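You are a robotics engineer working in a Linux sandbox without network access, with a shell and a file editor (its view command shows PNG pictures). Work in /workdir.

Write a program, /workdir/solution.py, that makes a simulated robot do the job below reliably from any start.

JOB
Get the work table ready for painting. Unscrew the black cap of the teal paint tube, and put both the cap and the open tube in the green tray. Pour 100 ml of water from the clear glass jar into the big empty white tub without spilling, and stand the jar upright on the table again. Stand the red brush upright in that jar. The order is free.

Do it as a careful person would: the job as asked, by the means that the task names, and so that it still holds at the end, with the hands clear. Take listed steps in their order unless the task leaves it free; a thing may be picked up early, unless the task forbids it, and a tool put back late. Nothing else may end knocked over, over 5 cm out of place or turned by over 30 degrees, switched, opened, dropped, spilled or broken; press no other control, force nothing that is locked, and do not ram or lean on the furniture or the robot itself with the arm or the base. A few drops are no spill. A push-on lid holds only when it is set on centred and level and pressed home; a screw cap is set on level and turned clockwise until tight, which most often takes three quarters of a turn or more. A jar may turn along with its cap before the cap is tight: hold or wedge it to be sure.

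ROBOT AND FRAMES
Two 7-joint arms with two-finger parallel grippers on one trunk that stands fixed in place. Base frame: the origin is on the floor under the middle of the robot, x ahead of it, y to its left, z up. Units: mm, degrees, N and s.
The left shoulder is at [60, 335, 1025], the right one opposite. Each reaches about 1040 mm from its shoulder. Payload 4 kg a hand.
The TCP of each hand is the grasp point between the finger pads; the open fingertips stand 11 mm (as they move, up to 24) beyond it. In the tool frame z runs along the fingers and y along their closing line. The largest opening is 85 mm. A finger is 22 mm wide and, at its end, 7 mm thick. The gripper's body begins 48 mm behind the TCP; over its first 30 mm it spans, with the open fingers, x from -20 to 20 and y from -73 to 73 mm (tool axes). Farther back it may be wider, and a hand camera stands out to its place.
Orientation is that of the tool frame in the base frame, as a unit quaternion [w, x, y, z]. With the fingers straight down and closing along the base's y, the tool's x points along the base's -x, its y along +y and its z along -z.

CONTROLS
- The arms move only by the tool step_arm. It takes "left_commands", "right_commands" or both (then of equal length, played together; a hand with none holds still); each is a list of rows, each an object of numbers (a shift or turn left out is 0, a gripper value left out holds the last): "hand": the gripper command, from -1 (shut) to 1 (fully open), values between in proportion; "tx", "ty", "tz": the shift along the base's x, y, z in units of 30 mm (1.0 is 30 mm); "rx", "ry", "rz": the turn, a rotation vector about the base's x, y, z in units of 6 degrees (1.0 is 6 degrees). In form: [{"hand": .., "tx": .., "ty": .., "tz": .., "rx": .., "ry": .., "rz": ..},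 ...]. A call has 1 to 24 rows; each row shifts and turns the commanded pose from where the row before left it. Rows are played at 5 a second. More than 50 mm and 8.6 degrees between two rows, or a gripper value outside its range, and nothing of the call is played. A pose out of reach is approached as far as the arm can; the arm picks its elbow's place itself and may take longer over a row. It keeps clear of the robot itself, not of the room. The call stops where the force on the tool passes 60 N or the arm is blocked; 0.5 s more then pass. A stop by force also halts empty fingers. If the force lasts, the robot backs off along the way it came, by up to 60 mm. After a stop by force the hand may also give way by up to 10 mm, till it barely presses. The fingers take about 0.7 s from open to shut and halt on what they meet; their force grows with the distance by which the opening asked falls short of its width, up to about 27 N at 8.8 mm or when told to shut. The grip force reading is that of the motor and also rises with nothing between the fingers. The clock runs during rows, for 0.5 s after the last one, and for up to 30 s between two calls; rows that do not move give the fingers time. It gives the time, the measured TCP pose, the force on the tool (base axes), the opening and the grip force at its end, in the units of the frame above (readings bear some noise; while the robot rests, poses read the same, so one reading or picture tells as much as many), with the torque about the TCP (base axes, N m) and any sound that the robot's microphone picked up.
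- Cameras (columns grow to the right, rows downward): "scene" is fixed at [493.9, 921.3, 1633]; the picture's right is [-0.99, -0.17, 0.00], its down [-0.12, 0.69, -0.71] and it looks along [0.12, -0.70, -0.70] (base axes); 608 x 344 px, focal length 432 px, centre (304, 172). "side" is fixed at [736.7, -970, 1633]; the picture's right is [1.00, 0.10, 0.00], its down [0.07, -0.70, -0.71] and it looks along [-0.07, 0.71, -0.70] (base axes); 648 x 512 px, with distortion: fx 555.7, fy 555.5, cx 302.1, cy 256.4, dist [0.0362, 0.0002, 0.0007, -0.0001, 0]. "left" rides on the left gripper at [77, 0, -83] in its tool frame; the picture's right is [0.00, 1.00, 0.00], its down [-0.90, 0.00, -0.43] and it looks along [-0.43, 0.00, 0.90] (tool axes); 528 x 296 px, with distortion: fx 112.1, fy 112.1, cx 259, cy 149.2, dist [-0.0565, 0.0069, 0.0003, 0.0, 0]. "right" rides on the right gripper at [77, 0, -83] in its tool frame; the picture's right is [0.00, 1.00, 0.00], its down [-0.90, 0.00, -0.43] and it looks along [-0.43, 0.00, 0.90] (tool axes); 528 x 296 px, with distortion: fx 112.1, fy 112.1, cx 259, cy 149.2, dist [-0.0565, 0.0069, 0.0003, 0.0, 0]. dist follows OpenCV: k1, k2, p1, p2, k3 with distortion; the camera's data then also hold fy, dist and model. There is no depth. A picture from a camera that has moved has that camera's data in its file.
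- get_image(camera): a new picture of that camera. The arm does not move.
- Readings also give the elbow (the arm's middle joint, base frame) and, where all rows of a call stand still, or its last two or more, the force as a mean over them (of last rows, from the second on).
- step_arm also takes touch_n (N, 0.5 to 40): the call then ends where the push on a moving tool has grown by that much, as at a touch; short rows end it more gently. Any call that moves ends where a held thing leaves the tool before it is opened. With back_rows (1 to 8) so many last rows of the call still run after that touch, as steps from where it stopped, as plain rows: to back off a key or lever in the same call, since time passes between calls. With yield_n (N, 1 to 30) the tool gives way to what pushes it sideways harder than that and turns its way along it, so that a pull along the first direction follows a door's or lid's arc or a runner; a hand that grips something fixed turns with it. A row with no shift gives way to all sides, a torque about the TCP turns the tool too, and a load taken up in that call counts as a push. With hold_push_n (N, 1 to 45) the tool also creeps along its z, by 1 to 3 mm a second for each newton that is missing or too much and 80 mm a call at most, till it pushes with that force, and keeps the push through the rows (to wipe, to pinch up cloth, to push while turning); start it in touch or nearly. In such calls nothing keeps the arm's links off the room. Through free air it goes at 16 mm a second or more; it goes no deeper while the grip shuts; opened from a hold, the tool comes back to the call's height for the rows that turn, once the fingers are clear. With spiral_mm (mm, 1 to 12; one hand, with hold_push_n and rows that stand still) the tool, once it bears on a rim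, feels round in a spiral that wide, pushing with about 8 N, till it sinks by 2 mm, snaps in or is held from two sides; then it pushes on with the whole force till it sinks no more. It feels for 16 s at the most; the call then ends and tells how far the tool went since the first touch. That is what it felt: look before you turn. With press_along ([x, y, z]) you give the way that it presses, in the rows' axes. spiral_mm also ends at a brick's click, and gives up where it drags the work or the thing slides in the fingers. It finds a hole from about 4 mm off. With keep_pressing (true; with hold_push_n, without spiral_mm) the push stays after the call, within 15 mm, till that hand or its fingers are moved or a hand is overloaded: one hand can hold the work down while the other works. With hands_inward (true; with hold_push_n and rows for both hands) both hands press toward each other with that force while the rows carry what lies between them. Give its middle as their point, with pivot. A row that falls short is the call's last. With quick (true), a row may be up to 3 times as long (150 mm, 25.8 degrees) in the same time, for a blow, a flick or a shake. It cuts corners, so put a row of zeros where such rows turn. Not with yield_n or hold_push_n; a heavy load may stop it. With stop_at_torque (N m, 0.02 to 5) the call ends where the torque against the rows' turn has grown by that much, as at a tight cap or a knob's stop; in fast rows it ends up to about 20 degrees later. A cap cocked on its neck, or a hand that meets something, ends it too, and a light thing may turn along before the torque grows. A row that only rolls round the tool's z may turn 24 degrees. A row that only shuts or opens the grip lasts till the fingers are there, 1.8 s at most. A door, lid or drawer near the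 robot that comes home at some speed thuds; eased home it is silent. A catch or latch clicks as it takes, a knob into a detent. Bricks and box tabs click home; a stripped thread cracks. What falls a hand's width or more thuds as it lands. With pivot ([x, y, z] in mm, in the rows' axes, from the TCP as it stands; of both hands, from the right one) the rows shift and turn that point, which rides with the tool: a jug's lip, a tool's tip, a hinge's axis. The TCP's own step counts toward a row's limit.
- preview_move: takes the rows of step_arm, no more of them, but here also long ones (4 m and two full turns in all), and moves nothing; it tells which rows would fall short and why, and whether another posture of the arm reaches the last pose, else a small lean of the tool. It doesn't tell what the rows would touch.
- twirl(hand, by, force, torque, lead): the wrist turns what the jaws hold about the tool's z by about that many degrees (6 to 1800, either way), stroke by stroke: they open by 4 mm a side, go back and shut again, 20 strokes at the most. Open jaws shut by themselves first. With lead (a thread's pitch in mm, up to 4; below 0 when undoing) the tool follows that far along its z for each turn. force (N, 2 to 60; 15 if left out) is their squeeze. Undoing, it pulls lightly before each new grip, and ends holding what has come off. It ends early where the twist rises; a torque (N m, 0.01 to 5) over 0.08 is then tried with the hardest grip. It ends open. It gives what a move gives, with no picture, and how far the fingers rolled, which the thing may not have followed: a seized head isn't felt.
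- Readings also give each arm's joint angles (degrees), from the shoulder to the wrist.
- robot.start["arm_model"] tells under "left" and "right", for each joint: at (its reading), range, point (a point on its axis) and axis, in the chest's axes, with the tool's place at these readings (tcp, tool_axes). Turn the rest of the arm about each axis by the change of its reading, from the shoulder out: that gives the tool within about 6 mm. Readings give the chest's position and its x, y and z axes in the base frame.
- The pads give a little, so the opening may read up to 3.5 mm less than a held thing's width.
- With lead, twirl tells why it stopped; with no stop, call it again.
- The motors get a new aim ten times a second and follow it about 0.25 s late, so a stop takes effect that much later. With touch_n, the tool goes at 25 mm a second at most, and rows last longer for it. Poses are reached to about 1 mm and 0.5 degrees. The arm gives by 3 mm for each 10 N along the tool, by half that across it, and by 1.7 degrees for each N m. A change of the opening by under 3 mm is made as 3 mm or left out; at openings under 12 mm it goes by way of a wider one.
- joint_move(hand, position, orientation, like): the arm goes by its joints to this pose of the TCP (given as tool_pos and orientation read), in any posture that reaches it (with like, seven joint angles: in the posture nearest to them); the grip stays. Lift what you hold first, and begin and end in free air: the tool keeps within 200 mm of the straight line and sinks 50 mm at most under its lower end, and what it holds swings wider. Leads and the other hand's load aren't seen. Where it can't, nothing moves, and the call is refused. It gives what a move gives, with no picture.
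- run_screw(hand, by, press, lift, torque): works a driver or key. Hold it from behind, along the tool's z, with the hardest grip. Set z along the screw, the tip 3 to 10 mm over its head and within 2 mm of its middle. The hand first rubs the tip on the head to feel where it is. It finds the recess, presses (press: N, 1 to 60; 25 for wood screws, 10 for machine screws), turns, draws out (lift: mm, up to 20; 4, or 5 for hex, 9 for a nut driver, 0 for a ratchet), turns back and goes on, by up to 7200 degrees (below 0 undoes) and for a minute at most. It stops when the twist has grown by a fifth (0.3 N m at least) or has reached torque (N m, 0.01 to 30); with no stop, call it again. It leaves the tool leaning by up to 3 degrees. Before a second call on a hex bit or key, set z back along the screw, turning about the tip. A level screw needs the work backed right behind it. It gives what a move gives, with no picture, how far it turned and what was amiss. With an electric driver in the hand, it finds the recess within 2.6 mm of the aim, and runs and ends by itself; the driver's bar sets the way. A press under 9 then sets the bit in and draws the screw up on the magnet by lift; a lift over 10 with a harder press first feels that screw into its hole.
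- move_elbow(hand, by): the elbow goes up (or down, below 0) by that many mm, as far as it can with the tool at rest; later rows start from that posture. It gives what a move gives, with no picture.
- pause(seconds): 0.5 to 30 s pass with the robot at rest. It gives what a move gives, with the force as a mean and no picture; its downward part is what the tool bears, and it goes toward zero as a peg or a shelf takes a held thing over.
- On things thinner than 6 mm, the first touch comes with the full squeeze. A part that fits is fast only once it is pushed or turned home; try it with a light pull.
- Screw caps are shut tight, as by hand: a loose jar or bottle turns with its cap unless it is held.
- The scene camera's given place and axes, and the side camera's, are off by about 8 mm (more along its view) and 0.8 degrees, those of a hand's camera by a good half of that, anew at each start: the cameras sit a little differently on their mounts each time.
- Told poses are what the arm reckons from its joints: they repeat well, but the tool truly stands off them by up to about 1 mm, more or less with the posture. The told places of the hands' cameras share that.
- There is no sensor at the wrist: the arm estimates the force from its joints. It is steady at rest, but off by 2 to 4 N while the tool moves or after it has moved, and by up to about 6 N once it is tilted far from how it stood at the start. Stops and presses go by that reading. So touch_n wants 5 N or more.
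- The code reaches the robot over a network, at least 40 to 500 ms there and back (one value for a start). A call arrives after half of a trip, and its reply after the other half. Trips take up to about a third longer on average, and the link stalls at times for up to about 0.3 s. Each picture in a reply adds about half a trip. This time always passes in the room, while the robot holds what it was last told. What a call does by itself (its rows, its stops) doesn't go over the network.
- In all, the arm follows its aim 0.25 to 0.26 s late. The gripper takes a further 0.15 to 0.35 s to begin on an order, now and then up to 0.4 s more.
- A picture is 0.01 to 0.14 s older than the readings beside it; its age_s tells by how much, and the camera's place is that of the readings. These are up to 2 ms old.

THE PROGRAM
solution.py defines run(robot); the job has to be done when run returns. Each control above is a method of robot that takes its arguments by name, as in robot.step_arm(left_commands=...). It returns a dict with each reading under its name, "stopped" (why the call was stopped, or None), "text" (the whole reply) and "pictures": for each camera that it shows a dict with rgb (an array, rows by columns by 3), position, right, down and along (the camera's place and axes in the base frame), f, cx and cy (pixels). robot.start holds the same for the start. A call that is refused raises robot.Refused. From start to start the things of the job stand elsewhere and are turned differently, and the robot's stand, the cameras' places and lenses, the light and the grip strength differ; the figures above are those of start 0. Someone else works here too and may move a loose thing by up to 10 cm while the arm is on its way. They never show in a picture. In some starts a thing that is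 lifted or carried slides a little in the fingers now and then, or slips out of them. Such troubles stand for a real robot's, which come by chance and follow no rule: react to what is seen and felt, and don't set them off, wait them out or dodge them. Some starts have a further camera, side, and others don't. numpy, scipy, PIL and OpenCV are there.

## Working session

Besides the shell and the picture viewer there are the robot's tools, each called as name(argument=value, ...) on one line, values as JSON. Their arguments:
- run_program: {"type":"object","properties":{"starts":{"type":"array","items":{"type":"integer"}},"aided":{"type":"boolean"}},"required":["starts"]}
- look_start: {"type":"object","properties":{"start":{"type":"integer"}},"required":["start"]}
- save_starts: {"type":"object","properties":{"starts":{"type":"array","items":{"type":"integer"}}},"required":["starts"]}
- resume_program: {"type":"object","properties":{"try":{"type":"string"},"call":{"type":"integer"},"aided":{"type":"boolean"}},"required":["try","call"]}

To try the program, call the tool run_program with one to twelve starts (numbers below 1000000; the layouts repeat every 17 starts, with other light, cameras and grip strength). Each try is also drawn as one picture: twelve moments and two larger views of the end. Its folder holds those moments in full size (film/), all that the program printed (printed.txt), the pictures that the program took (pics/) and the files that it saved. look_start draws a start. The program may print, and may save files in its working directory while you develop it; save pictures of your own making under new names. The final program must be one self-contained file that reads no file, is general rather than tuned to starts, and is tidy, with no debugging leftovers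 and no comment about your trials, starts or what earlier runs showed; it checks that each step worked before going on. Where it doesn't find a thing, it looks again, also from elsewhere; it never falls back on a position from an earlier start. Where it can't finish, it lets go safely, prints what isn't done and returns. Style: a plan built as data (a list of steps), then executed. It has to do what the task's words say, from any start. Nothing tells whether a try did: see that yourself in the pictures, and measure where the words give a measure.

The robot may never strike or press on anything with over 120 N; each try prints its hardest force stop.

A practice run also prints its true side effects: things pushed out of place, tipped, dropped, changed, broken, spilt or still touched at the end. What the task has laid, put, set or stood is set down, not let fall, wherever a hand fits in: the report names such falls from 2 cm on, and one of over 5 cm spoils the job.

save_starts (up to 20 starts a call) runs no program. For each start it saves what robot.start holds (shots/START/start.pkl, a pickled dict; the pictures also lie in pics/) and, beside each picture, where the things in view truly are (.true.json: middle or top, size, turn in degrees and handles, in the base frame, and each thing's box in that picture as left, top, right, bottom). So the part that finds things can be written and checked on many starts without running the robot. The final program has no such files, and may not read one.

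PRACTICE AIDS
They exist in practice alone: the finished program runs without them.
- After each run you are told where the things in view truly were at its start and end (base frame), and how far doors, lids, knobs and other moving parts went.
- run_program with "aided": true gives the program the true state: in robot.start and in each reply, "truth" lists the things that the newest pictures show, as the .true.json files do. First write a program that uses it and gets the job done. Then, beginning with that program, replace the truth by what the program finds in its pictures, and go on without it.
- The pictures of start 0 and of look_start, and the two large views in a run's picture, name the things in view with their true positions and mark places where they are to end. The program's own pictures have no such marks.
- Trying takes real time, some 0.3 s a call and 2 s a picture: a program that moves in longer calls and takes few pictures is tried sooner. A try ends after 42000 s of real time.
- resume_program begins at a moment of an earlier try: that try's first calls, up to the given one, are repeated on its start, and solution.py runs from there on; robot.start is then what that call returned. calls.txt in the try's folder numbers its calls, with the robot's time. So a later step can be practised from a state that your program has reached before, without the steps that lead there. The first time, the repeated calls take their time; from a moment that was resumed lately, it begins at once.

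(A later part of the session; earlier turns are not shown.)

```bash
cd /workdir && ls && wc -l src/*.py solution.py && cat build.sh && cat src/g_job.py
```

```text
__pycache__
base0.py
build.sh
crops.py
data.py
dev.py
dry.py
e1.py
e10.py
e11.py
e12.py
e13.py
e14.py
e15.py
e16.py
e17.py
e18.py
e19.py
e2.py
e20.py
e21.py
e22.py
e23.py
e24.py
e25.py
e26.py
e27.py
e27b.py
e28.py
e29.py
e3.py
e30.py
e31.py
e32.py
e33.py
e34.py
e35.py
e36.py
e37.py
e38.py
e39.py
e4.py
e40.py
e41.py
e42.py
e43.py
e44.py
e5.py
e6.py
e7.py
e8.py
e9.py
ed1.py
ed10.py
ed11.py
ed2.py
ed3.py
ed4.py
ed5.py
ed6.py
ed7.py
ed8.py
ed9.py
ev.py
evs.sh
exp1.py
exp2.py
exp3.py
fake.py
fk.py
fuzz.py
gd.py
kin.py
layouts.pk
lg.py
lg2.py
mont.py
pics
plot.py
runs
shots
solution.py
src
src_bak1
src_bak2
src_bak3
src_bak4
src_bak5
src_bak6
start0
sub.py
t1.py
t2.py
t3.py
t4.py
t5.py
t6.py
t7.py
t8.py
tail.py
truth.py
v
   140 src/a_geom.py
   224 src/b_view.py
    85 src/c_fit.py
   290 src/d_find.py
   151 src/e_arms.py
    49 src/f_pour.py
   666 src/g_job.py
  1605 solution.py
  3210 total
#!/bin/bash
# usage: build.sh [extra files...]
cd /workdir && cat src/*.py "$@" > solution.py && python3 -m py_compile solution.py && wc -l solution.py


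# ---------------------------------------------------------------- the job

THINGS = ("tray", "tub", "brush", "jar", "tube", "cap")

# Places to look from, as (TCP, heading, tilt) of the left hand; the right hand's are their mirror images.
FIRST_LOOKS = [((580, 190, 1010), -140, 0), ((520, 230, 1000), -85, 50), ((500, 180, 1000), -40, 20), ((540, 170, 1000), 15, 25)]
FURTHER_LOOKS = [((560, 340, 1060), 5, 15), ((620, 190, 1030), -55, 20), ((470, 190, 1010), -10, 15)]
OUT_OF_THE_WAY = ((480, 520, 1050), -20, 25)
BESIDE_TUB = Pose(np.array([380.0, 620.0, 1120.0]), attitude(-60, 40))

# Joint angles near which an arm has room for what follows.
FIRST_POSTURE = [18.0, 33.0, 6.0, 68.0, -4.0, 79.0, 128.0]
ELBOW_UP = [20.0, 25.0, 0.0, 100.0, 0.0, 50.0, 0.0]
BESIDE_TUB_POSTURE = [-50.0, 30.0, 20.0, 70.0, -40.0, 110.0, 130.0]
SIDEWAYS_POSTURE = [10.0, 40.0, 0.0, 125.0, 60.0, -70.0, 0.0]

# For each thing: the opening to come with, the opening to ask for, and the readings that mean it is held.
Grip = namedtuple("Grip", "wide shut least most")
GRIPS = {"tube": Grip(66, 25, 30, 47), "cap": Grip(62, 15, 20, 44), "jar": Grip(85, 0, 72, 83), "brush": Grip(40, 0, 2, 16)}

# What a hand holds: its name, how it sits in the tool's axes, and the pose in which it was taken.
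Load = namedtuple("Load", "name held taken")


def vantage(hand, place, heading, tilt):
    return Pose(np.multiply(place, [1.0, SIDES[hand], 1.0]), attitude(SIDES[hand] * heading, tilt))


class Job:
    """What is known of the table and what the hands hold, and the steps that change it."""

    def __init__(self, robot):
        self.arms = Arms(robot)
        self.things, self.loads, self.pots, self.overview = {}, {}, [], []
        self.capped, self.stowed = True, set()
        self.full, self.water = None, np.median(WATER_HEIGHTS)

    # ------------------------------------------------------------ looking

    def find(self, name, views, known=None):
        tray = self.things.get("tray")
        return {"tray": lambda: find_tray(views, known),
                "tub": lambda: find_tub(views, known),
                "jar": lambda: self.seek_jar(views, known),
                "tube": lambda: find_tube(views, known, tray, self.capped),
                "brush": lambda: find_brush(views, known, self.things.get("jar")),
                "cap": lambda: find_cap(views, known, tray, self.obstacles("cap", "tray"))}[name]()

    def seek_jar(self, views, known):
        """Till the water has been gauged it may stand at any height, and the brush marks its pot, not the jar."""
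        others = self.obstacles("jar", "tube", "cap", *(["brush"] if self.full else []))
        jars = [find_jar(views, known, water, others) for water in ([self.water] if self.full else WATER_HEIGHTS)]
        return best_of((jar, jar.quality) for jar in jars if jar)[0]

    def thing(self, name):
        if name not in self.things:
            raise Setback(f"the {name} has not been found")
        return self.things[name]

    def look(self, *cameras):
        return [self.arms.look(camera) for camera in cameras]

    def refind(self, name, views):
        """Finds a thing near where it was; tells how far it is from there."""
        before = self.thing(name)
        now = self.find(name, views, before)
        if now is None:
            raise Setback(f"the {name} is not to be seen where it was")
        self.things[name] = now
        return float(apart(now.place, before.place))

    def look_round(self, hands, places):
        views = []
        for place in places:
            self.arms.move(**{hand: [vantage(hand, *place)] for hand in hands})
            views += self.look(*hands)
        return views

    def take_stock(self, views):
        """Finds all that is not in a hand; tells what is missing."""
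        names = [name for name in THINGS if not self.holder(name) and not (name == "cap" and self.capped)]
        self.overview = views
        for name in names:
            known = self.things.pop(name, None)
            near, anywhere = known and self.find(name, views, known), self.find(name, views)
            if near or anywhere:
                self.things[name] = near if near and not (anywhere and anywhere.quality > near.quality + 0.05) else anywhere
        return [name for name in names if name not in self.things]

    def survey(self):
        for hand in HANDS:
            self.arms.swing(hand, vantage(hand, *FIRST_LOOKS[0]).raised(50), FIRST_POSTURE)
        views = self.look_round(HANDS, FIRST_LOOKS)
        self.arms.cameras, agreeing = calibrate(views)
        if self.take_stock(views) or agreeing < 400:
            views += self.look_round(HANDS, FURTHER_LOOKS)
            self.arms.cameras, agreeing = calibrate(views)
            self.take_stock(views)
        jar = self.things.get("jar")
        self.pots = [pot for pot in find_pots(views) if not jar or apart(pot, jar.place) > JAR_RADIUS + 20]

    def obstacles(self, *ignored):
        """What stands on the table, as upright cylinders (x, y, radius, top)."""
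        seen = {name: thing for name, thing in self.things.items() if name not in ignored and not self.holder(name)}
        parts = [(*pot, POT_RADIUS, POT_TOP) for pot in self.pots]
        for name, (place, axis, *_) in seen.items():
            if name == "tray":
                parts += [(*p[:2], 9, TRAY_RIM) for p in tray_rim(place, heading_of(axis), 4)]
            elif name == "tube":
                parts += [(*(place + s * axis)[:2], 25, place[2] + 24) for s in range(-60, 76, 15)]
            elif name == "brush":
                parts += [(*(place - 150 * axis)[:2], 62, TABLE + 105), (*(place - 50 * axis)[:2], 20, place[2])]
            else:
                radius, top = {"tub": (TUB_RADIUS, TUB_TOP), "jar": (JAR_RADIUS, TABLE + JAR_HEIGHT),
                               "cap": (22, place[2] + CAP_RADIUS)}[name]
                parts.append((*place[:2], radius, top))
        return np.reshape(parts, (-1, 4))

    # ------------------------------------------------------------ holding

    def holder(self, name):
        return next((hand for hand, load in self.loads.items() if load.name == name), None)

    def holds(self, hand):
        grip = GRIPS[self.loads[hand].name]
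        return grip.least < self.arms.opening(hand) < grip.most

    def carried(self, hand):
        """Where the thing in a hand is; raises if it is gone."""
        if not self.holds(hand):
            raise Setback(f"the {self.loads[hand].name} is not in the {hand} hand")
        return self.arms.pose(hand).carrying(self.loads[hand].held)

    def note(self, hand, name, thing):
        """Remembers how a thing sits in a hand."""
        pose = self.arms.pose(hand)
        self.loads[hand] = Load(name, pose.own(thing), self.loads[hand].taken if hand in self.loads else pose)
        self.stowed.discard(name)

    def pinch(self, hand, name, point, headings, tilts):
        """The pose in which to take a lying thing from above, across one of some headings; the first tilt is liked best."""
        parts, grip = self.obstacles(name), GRIPS[name]

        def options():
            for heading, tilt, lean in product(headings, tilts, (0, -12, 12, -24, 24)):
                pose = Pose(point, turn(level(heading), lean) @ attitude(heading, tilt))
                lowest = min(hand_points(pose, opening)[:, 2].min() for opening in (grip.wide, grip.least))
                pose = pose.backed(max(floor_under(self.things.get("tray"), point) + 0.5 - lowest, 0) / -pose.axes[2, 2])
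                low_enough = hand_points(pose, grip.least)[:, 2].min() < point[2] - 3
                if low_enough and reaches(hand, pose) and reaches(hand, pose.backed(120)):
                    sweep = np.concatenate([hand_points(pose, opening) for opening in np.linspace(grip.least, grip.wide, 4)])
                    room = min(clearance(sweep, parts), 12)
                    yield room - 0.1 * abs(tilt - tilts[0]) - 0.3 * abs(lean) - 0.03 * abs(wrap(heading - 15)), pose
        return choose(options(), f"take the {name}")

    def close_in(self, hand, name, grasp_for, stages, watchers=()):
        """Nears a thing by stages (back, up), finding it anew at each; returns the pose to grasp it in.

        The cap's shine misleads in a single picture, so the earlier ones of it count too."""
        earlier = self.overview if name == "cap" else []
        for _ in range(4):
            for number, (back, up) in enumerate(stages):
                stage = grasp_for(self.thing(name)).backed(back).raised(up)
                way = [] if number else [self.arms.pose(hand).above(960), stage.above(960)]
                self.arms.move(**{hand: [*way, stage]}, openings={hand: GRIPS[name].wide})
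                if self.refind(name, earlier + self.look(hand, *watchers)) > 12:
                    print(f"The {name} has moved.")
                    break
            else:
                return grasp_for(self.things[name])
        raise Setback(f"the {name} does not stay in one place")

    def grasp(self, hand, name, pose):
        if self.arms.feel(hand, pose, 10) > 5:
            raise Setback(f"the {hand} hand met something on its way to the {name}")
        self.arms.grip(hand, GRIPS[name].shut)
        self.note(hand, name, self.things[name])
        self.carried(hand)

    def pick_up(self, name, grasp_for):
        """The right hand takes a thing that lies on the table or in the tray."""
        pose = self.close_in("right", name, grasp_for, [(120, 0), (50, 0)])
        self.grasp("right", name, pose)
        self.arms.move(right=[hovering(pose)], speed=35)
        self.arms.unwind("right")

    def set_down(self, hand, pose):
        """Lowers a load till it stands; an early touch counts only when it is felt again."""
        self.carried(hand)
        if self.arms.pose(hand).place[2] > pose.place[2] + 2 * GAP:
            self.arms.feel(hand, pose.raised(GAP), 7)
        for _ in range(4):
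            before = self.arms.pose(hand).place[2]
            self.arms.feel(hand, pose.raised(-1.5 * GAP), 7, 2.5)
            if self.arms.pose(hand).place[2] < pose.place[2] + 6 or self.arms.pose(hand).place[2] > before - 2:
                break
        self.things[self.loads[hand].name] = self.carried(hand)

    def open_fingers(self, hand):
        self.arms.grip(hand, min(self.arms.opening(hand) + 22, 85))
        self.loads.pop(hand, None)

    def lift_clear(self, hand):
        pose, name = self.arms.pose(hand), self.loads[hand].name if hand in self.loads else None
        if name is None:
            self.open_fingers(hand)
        if name == "jar":
            upright = pose_for(self.loads[hand].held, 0, UP, pose.axes).axes
            path = [pose.raised(20), Pose(pose.above(1000).raised(20).place, upright)]
        elif name in (None, "cap"):
            path = [pose.backed(60), pose.backed(60).above(1030)]
        else:
            path = [pose.above(1120 if name == "brush" else 1030)]
        self.arms.play(eased({hand: [pose, *path]}, 25.0, 5.0, 3))
        if self.arms.pose(hand).place[2] < 1000:
            self.arms.move(**{hand: [pose.above(1030)]}, speed=25)

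    def take_note_of_losses(self):
        self.arms.call("pause", seconds=1.0)
        for hand in [hand for hand in self.loads if not self.holds(hand)]:
            lost = self.loads.pop(hand)
            print(f"The {lost.name} is out of the {hand} hand.")
            self.things[lost.name] = self.arms.pose(hand).carrying(lost.held)
            self.open_fingers(hand)

    def regroup(self):
        """After a setback: lifts the hands clear and looks over the table again, from other places."""
        self.take_note_of_losses()
        for hand in HANDS:
            self.lift_clear(hand)
        lookers = [hand for hand in HANDS if hand not in self.loads or self.loads[hand].name in ("tube", "cap")]
        for hand in sorted(HANDS, key=lambda hand: -abs(self.arms.pose(hand).place[1] - SHOULDERS[hand][1])):
            pose, first = self.arms.pose(hand), vantage(hand, *FURTHER_LOOKS[0])
            if hand in lookers:
                if hand in self.loads:
                    self.arms.unwind(hand)
                self.arms.swing(hand, first, ELBOW_UP)
            else:
                self.arms.move(**{hand: [Pose(at(first.place, pose.place[2]), pose.axes)]}, speed=25, ease=3)
        self.take_stock(self.look_round(lookers, FURTHER_LOOKS))

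    def put_back(self, hand):
        """Sets a load down where it was taken; the cap goes to a free part of the table."""
        load, way = self.loads[hand], UP
        if load.name == "cap":
            spots = Plan((520, -200), (660, 160), 20).points(TABLE).reshape(-1, 3)
            berth = choose(self.cap_berths(hand, spots), "set the cap on the table")
        elif load.name == "jar":
            berth = self.jar_berth()
        else:
            berth = load.taken
            way = berth.carrying(load.held).axis if load.name == "brush" else UP
        over = berth.shifted(150 * way)
        start = self.arms.pose(hand).above(over.place[2])
        self.arms.move(**{hand: [start, over.above(start.place[2]), over, berth.shifted(SLIDE * way)]}, speed=25, ease=3)
        self.set_down(hand, berth)
        self.open_fingers(hand)
        self.arms.move(**{hand: [berth.backed(60), berth.backed(100).raised(50)]}, speed=35)

    def let_go_safely(self):
        """Sets down what the hands still hold, and lifts them clear."""
        for hand in HANDS:
            try:
                self.take_note_of_losses()
                self.lift_clear(hand)
                if hand in self.loads:
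                    self.put_back(hand)
                self.arms.swing(hand, vantage(hand, *OUT_OF_THE_WAY), ELBOW_UP)
            except Setback as setback:
                print(f"While clearing the {hand} hand: {setback}.")

    # ------------------------------------------------------------ tube and cap
< truncated lines 391-490 >
... Setback(f"the {name} is not inside the tray")

    def in_tray(self, name):
        """Whether a thing has been set down in the tray and was last seen there."""
        if name not in self.stowed or name not in self.things:
            return False
        thing = self.things[name]
        ends = thing.place + np.outer([-1, 1], thing.axis) * (TUBE_TAIL if name == "tube" else 0)
        return inside(self.thing("tray"), ends).min() > 12

    def stow_tube(self):
        if not self.in_tray("tube"):
            self.take_tube()
            self.put_in_tray("right", self.tube_berth, ["right"])

    def cap_grasp(self, cap):
        headings = range(-75, 106, 15) if cap.axis[2] > 0.5 else heading_of(cap.axis) + np.array([0, 180])
        return self.pinch("right", "cap", cap.place, headings, (0, 10, -10, 25, -25))

    def stow_cap(self):
        """The left hand puts the cap in the tray, or where that is too far, on the table for the right hand."""
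        if self.in_tray("cap"):
            return
        if self.holder("cap") == "left":
            self.make_way("right")
            if not any(self.cap_berths("left", self.tray_spots())):
                self.put_back("left")
                self.overview = self.look(*HANDS)
                self.refind("cap", self.overview)
        if not self.holder("cap"):
            self.make_way("left")
            self.pick_up("cap", self.cap_grasp)
        hand = self.holder("cap")
        self.put_in_tray(hand, lambda: choose(self.cap_berths(hand, self.tray_spots()), "put the cap in the tray"), HANDS)

    def make_way(self, hand):
        self.arms.move(**{hand: [self.arms.pose(hand).backed(50).above(1000), vantage(hand, *OUT_OF_THE_WAY)]})

    # ------------------------------------------------------------ jar and water

    def poured(self):
        return (self.full - self.water) * ML_PER_MM if self.full else 0.0

    def jar_grasp(self, jar):
        liked, parts = np.interp(jar.place[0], [400, 640], [85, 52]), self.obstacles("jar")

        def options():
            for heading in liked + np.arange(-40, 41, 5):
                pose = Pose(jar.place + JAR_HOLD * UP - 5 * level(heading), attitude(heading, JAR_TILT))
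                folded = np.linalg.norm(pose.backed(410).place - SHOULDERS["right"]) < 270
                if reaches("right", pose) and not folded:
                    room = min(clearance(hand_points(pose.backed(back), 85), parts) for back in (0, 60))
                    yield min(room, 10) - 0.1 * abs(heading - liked), pose
        return choose(options(), "take the jar")

    def take_jar(self):
        self.arms.move(right=[self.arms.pose("right").above(1000)])
        self.arms.swing("right", self.jar_grasp(self.thing("jar")).backed(110).raised(186), SIDEWAYS_POSTURE)
        pose = self.close_in("right", "jar", self.jar_grasp, [(90, 50 + GAUGE_RISE), (62, GAUGE_RISE)])
        self.gauge(pose, (30, 0))
        self.grasp("right", "jar", pose)

    def gauge(self, pose, backs):
        """Reads the water's height from two places, with the open fingers round the standing jar."""
        views = []
        for back in backs:
            if self.arms.feel("right", pose.backed(back).raised(GAUGE_RISE), 10) > 5:
                raise Setback("the right hand met something beside the jar")
            views += self.look("right")
        jar = gauge_jar(views, self.things["jar"], self.water)
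        if jar is None:
            raise Setback("the water is not to be seen in the jar")
        self.things["jar"], self.water, self.full = jar, jar.water, self.full or jar.water

    def pour(self):
        if apart(self.arms.pose("left").place, BESIDE_TUB.place) > 20:
            self.make_way("left")
            self.arms.swing("left", BESIDE_TUB, BESIDE_TUB_POSTURE)
        for _ in range(5):
            if not self.holder("jar"):
                self.take_jar()
            if self.poured() > WANTED - SHORTFALL:
                return
            ready = pouring_pose(self.loads["right"].held, self.thing("tub"), 0).raised(SLIDE)
            self.arms.move(right=[self.arms.pose("right").above(ready.place[2]), ready], speed=42, spin=6, ease=4)
            self.see_held_jar()
            if np.linalg.norm(self.loads["right"].held.place) > JAR_HOLD + 20:
                print("The jar has slid down in the fingers.")
                self.put_back("right")
            elif self.refind("tub", self.look("left")) > 12:
                print("The tub has moved.")
            else:
                return self.tip(pouring_tilts(self.water, WANTED - self.poured()))
        raise Setback("the jar and the tub do not stay in place")

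    def see_held_jar(self):
        jar = find_held_jar(self.look("right"), self.carried("right"), self.water)
        if jar is None:
            raise Setback("the jar is not to be seen in the hand")
        self.note("right", "jar", jar)

    def tip(self, track):
        held, tub = self.loads["right"].held, self.things["tub"]
        self.arms.move(right=[pouring_pose(held, tub, tilt) for tilt in (track[0] / 2, track[0])], spin=6, ease=3)
        self.carried("right")
        self.water -= outflow(self.water, track) / ML_PER_MM
        stopped = self.arms.play({"right": [self.arms.pose("right")] + [pouring_pose(held, tub, tilt) for tilt in track[1:]]})
        if stopped:
            raise Setback(f"the pour was stopped ({stopped})")

    def jar_berth(self):
        """Where the jar stood, or a little farther from the table's edge where there is room."""
        load, parts = self.loads["right"], self.obstacles()
        stood = load.taken.carrying(load.held).place

        def options():
            for shift in (0, 12, 24, 36):
                spot = at(stood, TABLE) + [shift, 0, 0]
                pose = pose_for(load.held, spot, UP, load.taken.axes)
                room = min(clearance(spot[None], parts) - JAR_RADIUS - 20, clearance(hand_points(pose, 85), parts))
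                yield min(room, 10) + 0.1 * shift, pose
        return choose(options(), "set the jar down")

    def stand_jar(self):
        """Stands the jar on the table and reads how much it has given."""
        if not self.holder("jar"):
            return
        berth, over = self.jar_berth(), pouring_pose(self.loads["right"].held, self.thing("tub"), 0).raised(SLIDE - 16)
        self.arms.move(right=[over, berth.above(over.place[2]), berth.raised(SLIDE)], speed=45, spin=6, ease=4)
        self.set_down("right", berth)
        self.open_fingers("right")
        self.gauge(berth, (0, 30))
        print(f"The jar has given {self.poured():.0f} ml.")

    def top_up(self):
        for _ in range(2):
            if self.poured() < WANTED - SHORTFALL:
                self.pour()
            self.stand_jar()
        if abs(self.poured() - WANTED) > SHORTFALL:
            raise Setback(f"the tub has got {self.poured():.0f} ml")

    # ------------------------------------------------------------ brush

    def brush_stands_in_jar(self):
        brush, jar = self.things.get("brush"), self.things.get("jar")
        return (brush and jar and not self.holder("brush") and brush.axis[2] > 0.7
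                and apart(brush.place - BRUSH_LENGTH / 2 * brush.axis, jar.place) < JAR_RADIUS + 15)

    def standing_grasps(self, brush, headings, lift):
        """The poses, with their merits, in which the left hand can take a standing brush and lift it."""
        parts = self.obstacles("brush")
        for heading, tilt in product(headings, range(10, 81, 10)):
            axes = attitude(heading, tilt)
            side = unit(axes[:, 1] - (axes[:, 1] @ brush.axis) * brush.axis)
            pose = Pose(brush.place - BRUSH_HOLD * brush.axis, aligning(axes[:, 1], side) @ axes)
            room = min(clearance(hand_points(pose.backed(back), GRIPS["brush"].wide), parts) for back in (0, 50))
            slant, bank = angle(pose.axes[:, 2], -brush.axis), angle(axes[:, 1], side)
            in_reach = reaches("left", pose.shifted(lift * brush.axis)) and reaches("left", pose.backed(50))
            if in_reach and room > 5 and slant > 30 and bank < 20:
                yield -abs(slant - 55) - abs(heading - headings[0]) / 2, pose

    def brush_grasp(self, brush):
        if brush.axis[2] < 0.7:
            return self.pinch("left", "brush", brush.place - BRUSH_HOLD * brush.axis, [heading_of(brush.axis)], (-25, -10, 0))
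        return choose(self.standing_grasps(brush, [heading_of(brush.place - SHOULDERS["left"]) - 8], 135), "take the brush")

    def way_to_watch(self):
        """The right hand's way to where its camera sees both the jar and the brush."""
        y = min(self.thing("jar").place[1], 120) - 215
        return [self.arms.pose("right").above(900), Pose(np.array([590.0, y, 960.0]), attitude(75, JAR_TILT))]

    def brush_pose(self, foot, heading, axis=UP):
        """The left hand's pose with the brush's foot at a place."""
        return pose_for(self.loads["left"].held, foot + BRUSH_LENGTH * axis, axis, attitude(heading, 48))

    def brush_heading(self, foot, liked):
        """The heading nearest to a liked one with which the left hand can lower the brush to a place."""
        def options():
            for heading in range(-115, 36, 15):
                pose = self.brush_pose(foot, heading)
                if reaches("left", pose) and reaches("left", pose.raised(90)):
                    room = min(clearance(hand_points(pose.backed(back), 40), self.obstacles("jar")) for back in (0, 120))
                    yield 10 * min(room, 10) - abs(heading - liked), heading
        return choose(options(), "hold the brush upright")

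    def take_brush(self):
        brush = self.thing("brush")
        stage = self.brush_grasp(brush).backed(110).raised(30)
        if brush.axis[2] > 0.7:
            self.arms.move(left=[stage.above(1060)], right=self.way_to_watch())
        else:
            self.arms.move(right=self.way_to_watch())
            self.arms.swing("left", stage.above(1000), ELBOW_UP)
        pose = self.close_in("left", "brush", self.brush_grasp, [(110, 30), (40, 0)], ["right"])
        self.grasp("left", "brush", pose)
        axis = self.things["brush"].axis
        self.arms.move(left=[pose.shifted(135 * axis) if axis[2] > 0.7 else pose.above(1050)], speed=40)

    def see_held_brush(self):
        """Holds the brush upright before the right hand's camera, which sees the jar as well."""
        jar = self.thing("jar")
        foot = np.array([max(jar.place[0], 580), min(jar.place[1], 120), TUB_TOP + 30])
        if self.carried("left").axis[2] > 0.7:
            self.arms.move(left=[self.brush_pose(foot, self.brush_heading(foot, -25))])
        else:
            self.arms.unwind("left")
            self.arms.swing("left", self.brush_pose(foot, self.brush_heading(foot, BRUSH_HEADING)), SIDEWAYS_POSTURE)
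        views = self.look("right")
        brush = find_held_brush(views, self.carried("left"), self.arms.pose("left").axes[:, 1])
        if brush is None:
            raise Setback("the brush is not to be seen in the hand")
        self.note("left", "brush", brush)
        if self.refind("jar", views) < 12:
            self.things["jar"] = jar

    def lower_brush(self, lifts, liked):
        """Sets the brush on the jar's floor near the wall, to lean on the rim over the same flat side as before."""
        middle, before = self.thing("jar").place + JAR_FLOOR * UP, self.things["brush"].axis
        heading = self.brush_heading(middle, liked)
        flat_side = (before[2] * before - UP) @ self.loads["left"].taken.axes
        towards = heading_of(self.brush_pose(middle, heading).axes @ flat_side)
        berth = self.brush_pose(middle + 20 * level(towards), heading, level(towards, 85))
        way = [self.brush_pose(middle + lift * UP, heading) for lift in lifts]
        self.arms.move(left=[*way, berth.raised(40 if lifts else GAP)], speed=40)
        self.set_down("left", berth)
        self.open_fingers("left")
        self.arms.move(left=[berth.backed(50), berth.backed(120).raised(20)], speed=35)
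        views = self.look(*HANDS)
        self.arms.move(left=[self.arms.pose("left").shifted([np.copysign(110, 555 - middle[0]), 0, 0])])
        self.refind("brush", views + self.look("left"))
        if not self.brush_stands_in_jar():
            raise Setback("the brush does not stand in the jar")
        print(f"The brush leans in the jar by {angle(self.things['brush'].axis, UP):.0f} degrees.")

    def stand_brush(self):
        if self.holder("brush") or self.brush_stands_in_jar():
            self.arms.move(right=self.way_to_watch())
        else:
            self.take_brush()
        if self.holder("brush"):
            self.see_held_brush()
            self.lower_brush((180, 90), BRUSH_HEADING)

    def straighten_brush(self):
        """A brush whose foot has slid across the jar's floor is taken as it leans and set up again."""
        for _ in range(2):
            grasps = list(self.standing_grasps(self.things["brush"], BRUSH_HEADING + np.array([0, -25, 25]), 0))
            if angle(self.things["brush"].axis, UP) < 24 or not grasps:
                return
            pose = choose(grasps, "take the brush")
            self.arms.move(left=[pose.backed(50).above(1000), pose.backed(50)], openings={"left": GRIPS["brush"].wide})
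            self.grasp("left", "brush", pose)
            self.arms.move(left=[pose.raised(GAP)])
            self.lower_brush((), heading_of(pose.axes[:, 2]))


# ---------------------------------------------------------------- the plan

Step = namedtuple("Step", "title action needs attempts", defaults=(None, 4))
PLAN = [
    Step("look over the table", Job.survey),
    Step("unscrew the cap", Job.unscrew_cap),
    Step("put the open tube in the tray", Job.stow_tube, needs=Job.unscrew_cap),
    Step("put the cap in the tray", Job.stow_cap, needs=Job.unscrew_cap),
    Step("pour the water", Job.pour),
    Step("stand the jar on the table", Job.stand_jar, needs=Job.pour),
    Step("make sure of the 100 ml", Job.top_up, needs=Job.stand_jar, attempts=1),
    Step("stand the brush in the jar", Job.stand_brush),
    Step("straighten the brush", Job.straighten_brush, needs=Job.stand_brush, attempts=1),
]


def carry_out(job, step):
    """Tries a step, after each setback from a new look at the table; tells whether it was done."""
    for attempt in range(step.attempts):
        try:
            if attempt:
                job.regroup()
            step.action(job)
            return True
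        except Setback as setback:
            print(f"Setback in '{step.title}': {setback}.")
    job.let_go_safely()
    return False


def run(robot):
    job, undone = Job(robot), []
    for step in PLAN:
        if any(step.needs is other.action for other in undone) or not carry_out(job, step):
            undone.append(step)
    print("Not done: " + "; ".join(step.title for step in undone) + "." if undone else "The job is done.")
```

```bash
cd /workdir && sed -n 255,365p src/g_job.py; cat src/e_arms.py
```

```text
        over = berth.shifted(150 * way)
        start = self.arms.pose(hand).above(over.place[2])
        self.arms.move(**{hand: [start, over.above(start.place[2]), over, berth.shifted(SLIDE * way)]}, speed=25, ease=3)
        self.set_down(hand, berth)
        self.open_fingers(hand)
        self.arms.move(**{hand: [berth.backed(60), berth.backed(100).raised(50)]}, speed=35)

    def let_go_safely(self):
        """Sets down what the hands still hold, and lifts them clear."""
        for hand in HANDS:
            try:
                self.take_note_of_losses()
                self.lift_clear(hand)
                if hand in self.loads:
                    self.put_back(hand)
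                self.arms.swing(hand, vantage(hand, *OUT_OF_THE_WAY), ELBOW_UP)
            except Setback as setback:
                print(f"While clearing the {hand} hand: {setback}.")

    # ------------------------------------------------------------ tube and cap

    def tube_grasp(self, tube):
        return self.pinch("right", "tube", tube.place + TUBE_HOLD * tube.axis, [heading_of(tube.axis)], (25, 10, 0, -10, -25))

    def take_tube(self):
        if not self.holder("tube"):
            self.pick_up("tube", self.tube_grasp)

    def see_held_tube(self):
        tube = find_held_tube(self.look(*HANDS), self.carried("right"), self.arms.pose("right").axes[:, 1])
        if tube is None:
            raise Setback("the tube is not to be seen in the hand")
        self.note("right", "tube", tube)
        return tube

    def unscrew_cap(self):
        """The right hand holds the tube out to the left hand, which twirls the cap off."""
        def at_cap(tube):
            axes = turn(tube.axis, 90) @ attitude(heading_of(-tube.axis), angle(tube.axis, UP))
            return Pose(tube.place + (CAP_SEAT + CAP_LENGTH) * tube.axis, axes)

        if not self.capped:
            return
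        self.take_tube()
        held = self.loads["right"].held
        show = pose_for(held, np.array([560.0, -110.0, 910.0]), level(90, 25), attitude(90, 45))
        self.arms.move(right=[self.arms.pose("right").above(920), show], left=[at_cap(show.carrying(held)).backed(110).raised(30)],
                       openings={"left": 56})
        self.arms.move(left=[at_cap(self.see_held_tube()).backed(40)])
        if self.arms.feel("left", at_cap(self.see_held_tube()), 10) > 5:
            raise Setback("the left hand met something on its way to the cap")
        wrist = self.arms.posture("left")[6]
        for _ in range(3):
            reply = self.arms.call("twirl", hand="left", by=-720, lead=-3, force=25, torque=1.0)
            self.carried("right")
            if "come off" in reply["text"]:
                break
        else:
            raise Setback("the cap did not come off")
        self.capped, pose = False, self.arms.pose("left")
        self.note("left", "cap", Thing(pose.backed(-CAP_LENGTH / 2).place, pose.axes[:, 2]))
        self.arms.move(left=[pose.backed(80)], speed=25)
        self.carried("left")
        self.arms.roll("left", wrist)
        self.carried("left")
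        self.carried("right")

    def tray_spots(self):
        tray = self.thing("tray")
        return tray_rim(at(tray.place, TRAY_FLOOR), heading_of(tray.axis), 52)

    def tube_berth(self):
        """The right hand's pose that lays the tube well inside the tray and leaves room for the cap."""
        tray, held, spots = self.thing("tray"), self.loads["right"].held, self.tray_spots()
        cap = self.things["cap"].place if self.in_tray("cap") else spots[apart(spots, SHOULDERS["left"]).argmin()]

        def options():
            for spot in Plan(tray.place[:2] - 90, tray.place[:2] + 91, 15).points(TRAY_FLOOR + 14).reshape(-1, 3):
                for heading in range(-90, 151, 15):
                    body = line(spot - TUBE_TAIL * level(heading), spot + TUBE_TAIL * level(heading), 5)
                    margin = inside(tray, body).min()
                    if margin > 38:
                        pose = pose_for(held, spot, level(heading, 5), attitude(heading, 25))
                        if reaches("right", pose) and reaches("right", hovering(pose)):
                            yield 2 * min(margin, 65) + min(apart(body, cap).min(), 120) - 0.1 * abs(heading - 30), pose
        return choose(options(), "lay the tube in the tray")

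    def cap_berths(self, hand, spots):
        """The poses, with their merits, in which a hand can set the cap down at one of some spots."""
        held, parts, others = self.loads[hand].held, self.obstacles(), self.obstacles("tray")
        for spot in spots:
            for tilt in (0, 15, 30, 40, 50, 55):
                axes = attitude(heading_of(spot - SHOULDERS[hand]), tilt)
                upright = min(abs((axes @ held.axis)[2]), 1)
                height = CAP_LENGTH / 2 * upright + CAP_RADIUS * np.sqrt(1 - upright ** 2)
                pose = Pose(spot + height * UP - axes @ held.place, axes)
                room = min(clearance(hand_points(pose, 60), parts), clearance(spot[None], parts) - 25)
                if reaches(hand, pose) and reaches(hand, hovering(pose)) and room > 0:
                    yield min(room, 12) + min(clearance(spot[None], others), 60) / 2 - height - 0.1 * tilt, pose

    def put_in_tray(self, hand, berth_for, cameras):
        """Carries a load over the tray, which is found anew there, and sets it down."""
        name = self.loads[hand].name
        for _ in range(4):
            berth = berth_for()
            self.arms.move(**{hand: [self.arms.pose(hand).above(900), hovering(berth)]})
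            self.carried(hand)
            if self.refind("tray", self.look(*cameras)) < 15:
                break
            print("The tray has moved.")
        else:


# ---------------------------------------------------------------- moving

def eased(paths, speed, spin, ease):
    """Row by row, the poses along each hand's path; the hands keep time and start and stop gently."""
    tracks = {}
    for hand, path in paths.items():
        places = np.array([pose.place for pose in path])
        turns = Rotation.from_matrix([pose.axes for pose in path])
        efforts = np.maximum(np.linalg.norm(np.diff(places, axis=0), axis=1) / speed,
                             np.degrees((turns[1:] * turns[:-1].inv()).magnitude()) / spin)
        tracks[hand] = np.r_[0, np.cumsum(efforts + 1e-3)], places, turns
    count = int(np.ceil(max(times[-1] for times, _, _ in tracks.values())))
    shares = np.clip(np.arange(1 - ease, count + ease) / count, 0, 1)

    def smooth(values):
        return np.convolve(values, np.ones(ease) / ease, "valid")

    poses = {}
    for hand, (times, places, turns) in tracks.items():
        track = np.stack([smooth(np.interp(shares * times[-1], times, column)) for column in places.T], -1)
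        axes = Slerp(times, turns)(np.clip(smooth(shares), 0, 1) * times[-1]).as_matrix()
        poses[hand] = [Pose(*pair) for pair in zip(track, axes)]
    return poses


def row(start, end):
    spin = np.degrees(Rotation.from_matrix(end.axes @ start.axes.T).as_rotvec())
    return dict(zip(("tx", "ty", "tz", "rx", "ry", "rz"), map(float, np.r_[(end.place - start.place) / 30, spin / 6])))


class Arms:
    """The robot's controls, with its latest readings."""

    def __init__(self, robot):
        self.robot, self.readings = robot, dict(robot.start)
        self.cameras = {hand: Camera() for hand in HANDS}

    def call(self, control, **arguments):
        try:
            reply = getattr(self.robot, control)(**arguments)
        except self.robot.Refused as refusal:
            raise Setback(f"{control} was refused: {refusal}") from None
        self.readings.update(reply)
        return reply

    def pose(self, hand):
        axes = Rotation.from_quat(np.roll(self.readings[hand + "_orientation"], -1)).as_matrix()
        return Pose(np.array(self.readings[hand + "_tool_pos"], float), axes)

    def way_to(self, hand, goal):
        return float(np.linalg.norm(self.pose(hand).place - goal.place))

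    def opening(self, hand):
        return self.readings[hand + "_gripper_width"]

    def posture(self, hand):
        return [float(a) for a in self.readings[hand + "_joint angles"]]

    def look(self, hand):
        picture = self.call("get_image", camera=hand)["pictures"][hand]
        return View(hand, picture, self.cameras[hand], self.opening(hand))

    def grip(self, hand, opening):
        self.call("step_arm", **{hand + "_commands": [{"hand": opening / 42.5 - 1}]})

    def play(self, poses, openings=None, **options):
        """Goes through poses, one a row; tells why it was stopped, if it was."""
        rows = {hand: [row(*pair) for pair in zip(track, track[1:])] for hand, track in poses.items()}
        for hand, opening in (openings or {}).items():
            rows[hand][0]["hand"] = opening / 42.5 - 1
        for first in range(0, max(map(len, rows.values())), 24):
            commands = {hand + "_commands": part[first:first + 24] for hand, part in rows.items()}
            stopped = self.call("step_arm", **commands, **options)["stopped"]
            if stopped:
                return stopped
        return None

    def move(self, speed=48.0, spin=8.0, ease=2, openings=None, **paths):
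        """Moves one hand or both through free air."""
        stopped = self.play(eased({hand: [self.pose(hand), *path] for hand, path in paths.items()}, speed, spin, ease),
                            openings)
        for hand, path in paths.items():
            if self.way_to(hand, path[-1]) > 8 and not stopped:
                stopped = self.play(eased({hand: [self.pose(hand), path[-1]]}, speed, spin, ease))
            if self.way_to(hand, path[-1]) > 8 or "left the tool" in (stopped or ""):
                raise Setback(f"the {hand} hand fell short ({stopped})")

    def feel(self, hand, goal, force, speed=5.0):
        """Moves slowly till the hand gets there or touches something; tells how far off it ended."""
        self.play(eased({hand: [self.pose(hand), goal]}, speed, 2.0, 1), touch_n=force)
        return self.way_to(hand, goal)

    def roll(self, hand, wrist):
        """Rolls a hand about its fingers till the last joint stands at an angle."""
        pose, by = self.pose(hand), SIDES[hand] * (wrist - self.posture(hand)[6])
        self.move(**{hand: [Pose(pose.place, pose.axes @ turn(UP, by * k / 4)) for k in (1, 2, 3, 4)]}, spin=16)

    def unwind(self, hand):
        """Brings a last joint that stands near its limit back to the middle, high over the table."""
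        if abs(self.posture(hand)[6]) > 120:
            self.move(**{hand: [self.pose(hand).raised(40), Pose(SHOULDERS[hand] + [480, 0, 30], self.pose(hand).axes)]})
            self.roll(hand, 0)

    def swing(self, hand, goal, posture):
        """Goes to a pose by the joints, to end in a posture that leaves room for what follows."""
        orientation = np.roll(Rotation.from_matrix(goal.axes).as_quat(), 1)
        self.call("joint_move", hand=hand, position=goal.place.tolist(), orientation=orientation.tolist(), like=posture)
        if self.way_to(hand, goal) > 10:
            raise Setback(f"the {hand} arm did not get to its posture")


# ---------------------------------------------------------------- room and reach

SHOULDERS = {"left": np.array([60.0, 335.0, 1025.0]), "right": np.array([60.0, -335.0, 1025.0])}
UPPER_ARM, FOREARM, WRIST = 420.0, 310.0, 310.0


def reaches(hand, pose):
    """Whether an arm gets to a pose without being stretched, folded or bent too far at the wrist."""
    line_to_wrist = pose.backed(WRIST).place - SHOULDERS[hand]
    span = np.linalg.norm(line_to_wrist)
    if not 270 < span < UPPER_ARM + FOREARM - 12:
        return False
    play = np.degrees(np.arccos((span ** 2 + FOREARM ** 2 - UPPER_ARM ** 2) / (2 * span * FOREARM)))
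    return angle(line_to_wrist / span, pose.axes[:, 2]) < 108 + 0.5 * play


def hovering(pose):
    """Where a hand stops to look before it sets something down."""
    return pose.raised(120).backed(20)


def hand_points(pose, opening):
    """Points on the outside of the gripper and its camera."""
    half = opening / 2
    tip = np.sqrt(57 ** 2 - (half - 5) ** 2) - 32
    sections = (11, half + 8, tip), (11, half + 10, -10), (14, half + 22, -30), (20, half + 31, -48), (20, half + 31, -78)
    fingers = [(a * x, b * y, z) for x, y, z in sections for a in (-1, 1) for b in (-1, -0.5, 0.5, 1) if z < -40 or abs(b) == 1]
    body = [ring(z * UP, 43, 12) for z in (-85, -120, -160, -200, -250)]
    camera = list(product((62, 92), (-22, 22), (-68, -98)))
    return pose.place + np.concatenate([fingers, *body, camera]) @ pose.axes.T


def choose(options, what):
    """The best of (merit, option)."""
    options = list(options)
    if not options:
        raise Setback(f"no way to {what} is in reach")
    return max(options, key=lambda option: option[0])[1]
```

```bash
cd /workdir && cat src/a_geom.py src/f_pour.py; cat evs.sh; cat fuzz.py | head -80
```

```text
"""Gets the work table ready for painting: opens the teal tube, pours 100 ml, stands the brush in the jar."""
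from collections import namedtuple
from itertools import product

import cv2
import numpy as np
from scipy.optimize import brentq, least_squares
from scipy.spatial.transform import Rotation, Slerp

UP = np.array([0.0, 0.0, 1.0])
HANDS, SIDES = ("left", "right"), {"left": 1, "right": -1}

# Sizes and heights in mm.
TABLE = 740.0
TRAY_LENGTH, TRAY_WIDTH, TRAY_FLOOR, TRAY_RIM = 300.0, 250.0, TABLE + 7, TABLE + 35
TUB_RADIUS, TUB_OPENING, TUB_TOP = 88.0, 65.0, TABLE + 158
JAR_RADIUS, JAR_BORE, JAR_HEIGHT, JAR_FLOOR = 39.5, 37.0, 100.0, 4.0
TUBE_TAIL, TUBE_SHOULDER, TUBE_RADIUS = 75.0, 52.0, 19.3
CAP_SEAT, CAP_LENGTH, CAP_RADIUS = 63.0, 24.5, 18.5
BRUSH_LENGTH, POT_RADIUS, POT_TOP = 216.0, 38.5, TABLE + 55

# The heights over the table near which the water in the jar is looked for.
WATER_HEIGHTS = 45.0, 62.0, 79.0

# How the things are held: from the tube's middle, from the brush's upper end, and over the jar's foot.
TUBE_HOLD, BRUSH_HOLD, JAR_HOLD = 43.0, 55.0, 42.0
JAR_TILT, BRUSH_HEADING = 70.0, -70.0

# How far over its hold on the jar the hand stands to read the water's height.
GAUGE_RISE = 16.0

# The last part of a way down, which is felt for, and the room kept under a load that may slide in the fingers.
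GAP, SLIDE = 12.0, 50.0

Thing = namedtuple("Thing", "place axis quality water", defaults=(1.0, None))


class Setback(Exception):
    """A check has failed; the step may be tried again."""


class Pose(namedtuple("Pose", "place axes")):
    """Where a hand's TCP is, and its tool axes as columns."""

    def shifted(self, by):
        return Pose(self.place + by, self.axes)

    def raised(self, by):
        return self.shifted(by * UP)

    def backed(self, by):
        return self.shifted(-by * self.axes[:, 2])

    def above(self, z):
        return self.raised(max(z - self.place[2], 0))

    def own(self, thing):
        """A thing as told in the tool's axes."""
        return thing._replace(place=(thing.place - self.place) @ self.axes, axis=thing.axis @ self.axes)

    def carrying(self, thing):
        """Where a thing is that is told in the tool's axes."""
        return thing._replace(place=self.place + self.axes @ thing.place, axis=self.axes @ thing.axis)


def unit(v):
    v = np.asarray(v, float)
    return v / np.linalg.norm(v, axis=-1, keepdims=True)


def turn(axis, degrees):
    return cv2.Rodrigues(unit(axis) * np.radians(degrees))[0]


def level(heading, rising=0.0):
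    """The unit vector that points along a heading, and upwards by rising degrees."""
    a, b = np.broadcast_arrays(np.radians(heading), np.radians(rising))
    return np.stack([np.cos(a) * np.cos(b), np.sin(a) * np.cos(b), np.sin(b)], -1)


def heading_of(v):
    return float(np.degrees(np.arctan2(v[1], v[0])))


def wrap(degrees):
    return (degrees + 180.0) % 360.0 - 180.0


def at(xy, z):
    xy = np.asarray(xy, float)[..., :2]
    return np.concatenate([xy, np.broadcast_to(z, xy.shape[:-1])[..., None]], -1)


def apart(a, b):
    """The distance as seen from above."""
    return np.linalg.norm(np.asarray(a)[..., :2] - np.asarray(b)[..., :2], axis=-1)


def soft(x, zero, one):
    return np.clip((x - zero) / (one - zero), 0, 1)


def attitude(heading, tilt):
    """Tool axes: fingers swung up from straight down by tilt towards heading, the camera on that side."""
    return turn(UP, heading) @ turn([0, 1, 0], -tilt) @ np.diag([1.0, -1.0, -1.0])


def ring(centre, radius, count=48):
    return centre[..., None, :] + radius * level(np.arange(count) * 360.0 / count)


def angle(a, b):
    return float(np.degrees(np.arccos(np.clip(a @ b, -1, 1))))


def aligning(a, b):
    """The smallest turn that takes one unit vector to another."""
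    return turn(np.cross(a, b) + 1e-12, angle(a, b))


def pose_for(held, place, axis, axes):
    """The pose, as near to axes as can be, that brings a held thing to a place and axis."""
    axes = aligning(axes @ held.axis, axis) @ axes
    return Pose(place - axes @ held.place, axes)


def clearance(points, obstacles):
    """The least distance from points to upright cylinders (x, y, radius, top)."""
    aside = apart(points[:, None], obstacles) - obstacles[:, 2]
    return np.maximum(aside, points[:, 2:] - obstacles[:, 3]).min(initial=np.inf)


def inside(tray, points):
    """How far points lie inside the tray's rim."""
    offset = at(points, TABLE) - tray.place
    return np.minimum(TRAY_LENGTH / 2 - np.abs(offset @ tray.axis), TRAY_WIDTH / 2 - np.abs(offset @ np.cross(UP, tray.axis)))


def floor_under(tray, place):
    return TRAY_FLOOR if tray and inside(tray, place) > 0 else TABLE


# ---------------------------------------------------------------- pouring

WANTED, SHORTFALL = 100.0, 10.0
ML_PER_MM = np.pi * JAR_BORE ** 2 / 1000

# The lip's discharge coefficient, gravity in mm/s^2, and the seconds that a row lasts.
DISCHARGE, GRAVITY, ROW_TIME = 0.72, 9810.0, 0.2


def tilts(first, last):
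    """The jar's tilt row by row: from just short of spilling on to last, a rest, and briskly back."""
    steps = np.r_[first, np.linspace(first, last, 8), np.full(7, last), last - 8.0 * np.arange(1, 7), last - 48.0]
    return np.convolve(np.maximum(steps, 0), [0.5, 0.5], "valid")


def outflow(water, track):
    """The millilitres that run over the lip, as over a weir, while the jar follows a track of tilts."""
    depth = JAR_HEIGHT - JAR_FLOOR
    x = (np.arange(40) + 0.5) / 20 * JAR_BORE
    strips = 2 * np.sqrt(x * (2 * JAR_BORE - x)) * JAR_BORE / 20 / 1000
    heads = np.linspace(0, 30, 16)
    left = start = (water - JAR_FLOOR) * ML_PER_MM
    for tilt in np.radians(np.interp(np.arange(0, len(track) - 1, 0.25), np.arange(len(track)), track)) + 1e-3:
        holds = np.clip(depth + heads[:, None] / np.cos(tilt) - x * np.tan(tilt), 0, depth) @ strips
        head = np.interp(left, holds + 1e-6 * heads, heads)
        left -= ROW_TIME / 4 * DISCHARGE * np.pi / 2 * np.sqrt(GRAVITY * JAR_BORE / np.sin(tilt)) * head ** 2 / 1000
    return start - left


def pouring_tilts(water, millilitres):
    """The track of tilts that pours so much from a jar whose water stands so high."""
    first = np.degrees(np.arctan((JAR_HEIGHT - water) / JAR_BORE)) - 10
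    try:
        return tilts(first, brentq(lambda last: outflow(water, tilts(first, last)) - millilitres, first, 88, xtol=0.05))
    except ValueError:
        raise Setback("the jar holds too little water") from None


def pouring_pose(held, tub, tilt):
    """The right hand's pose with the jar tilted so far and its lip low over the tub's mouth."""
    heading = heading_of(tub.place - SHOULDERS["right"])
    way = level(heading + 90)
    upright = pose_for(held, np.zeros(3), UP, attitude(heading, JAR_TILT))
    tipped = turn(np.cross(UP, way), tilt)
    lip = at(tub.place + 8 * way, TUB_TOP + JAR_HEIGHT * np.cos(np.radians(tilt)) + 16)
    pose = Pose(lip + tipped @ (upright.place - JAR_HEIGHT * UP - JAR_RADIUS * way), tipped @ upright.axes)
    return pose.raised(max(TUB_TOP + 12 - hand_points(pose, 2 * JAR_RADIUS)[:, 2].min(), 0))
#!/bin/bash
cd /workdir
for w in "$@"; do (python3 ev.py $w 0 1 3 5 6 9 10 13 15 > /tmp/e_$w.txt 2>&1) & [ $(jobs -r | wc -l) -ge 2 ] && wait -n; done; wait
for w in "$@"; do echo "== $w"; sed -E "s/ l-hand\/tray:[3-7]@open_fingers<put_in_tray//; s/Setback in '[^']*'://g; s/ the (cap|tube|brush) is not in the (left|right) hand.\|The [a-z]* is out of the [a-z]* hand.\|/LOST /" /tmp/e_$w.txt | cut -c1-300 | tail -12; done
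from fake import *
import fake, traceback, collections, re
seed=int(sys.argv[1]); real=builtins.print; tally=collections.Counter()
for k in range(int(sys.argv[2])):
    r=np.random.default_rng([seed,k]); p=r.choice([0.02,0.06,0.15]); mode=r.choice(['blind','slip','refuse','push'])
    fake.Job.find=lambda self,n,v,known=None: None if mode=='blind' and r.random()<p else fake.R.o.get(n)
    for fn,n in (('find_held_tube','tube'),('find_held_brush','brush'),('gauge_jar','jar'),('find_held_jar','jar')):
        setattr(fake,fn,lambda *a,n=n: None if mode=='blind' and r.random()<2*p else fake.R.o.get(n))
    ev={}
    def trouble(s):
        if mode=='slip' and s.held:
            h=r.choice(list(s.held)); n=s.held[h][0]
            if n=='jar': s.held.pop(h); s.w[h]=0; s.o['jar']=Thing(np.array([300,0,0.]),UP,1,0); fake.Job.find=lambda self,n,v,known=None: None if n=='jar' else fake.R.o.get(n)
            else: slip(h,r.uniform(-40,40,2),r.uniform(-180,180))(s)
        elif mode=='push':
            n=r.choice([n for n in ('tray','tub','jar','tube') if n not in [x[0] for x in s.held.values()]]); push(n,r.uniform(-35,35,2))(s)
        elif mode=='refuse': s.events.pop(cur[0],None); raise s.Refused('no')
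    cur=[None]; c0=fake.Arms.call; cnt=[0]; when=set(r.integers(3,110,1 if p<0.1 else 3))
    def call(self,control,**a):
        cnt[0]+=1
        if cnt[0] in when:
            try: trouble(fake.R)
            except Fake.Refused: raise Setback('refused')
        return c0(self,control,**a)
    fake.Arms.call=call; out=[]; builtins.print=lambda *a:out.append(' '.join(map(str,a))); lay=int(r.integers(17))
    try:
        fake.sim(lay,False,ev,-3); ok='The job is done.' in OUT; tally[mode,ok]+=1
        bad=[f'{a[0]}/{a[1]}:{v[0]:.0f}@{v[1]}' for a,v in fake.R.worst.items() if v[0]<-8 and a[1] not in('jump','J2')]
        if fake.R.held or (bad and mode in('blind','refuse')) or (not ok and mode in ('refuse','push')): real(k,mode,'L',lay,list(fake.R.held),re.sub(r"Setback in '([a-z ]{9})[^']*'",r'\1','|'.join(OUT))[:170],bad[:2])
    except Exception: real(k,mode,'CRASH',traceback.format_exc()[-420:])
    finally: builtins.print=real; fake.Arms.call=c0
real(sorted(tally.items()))
```

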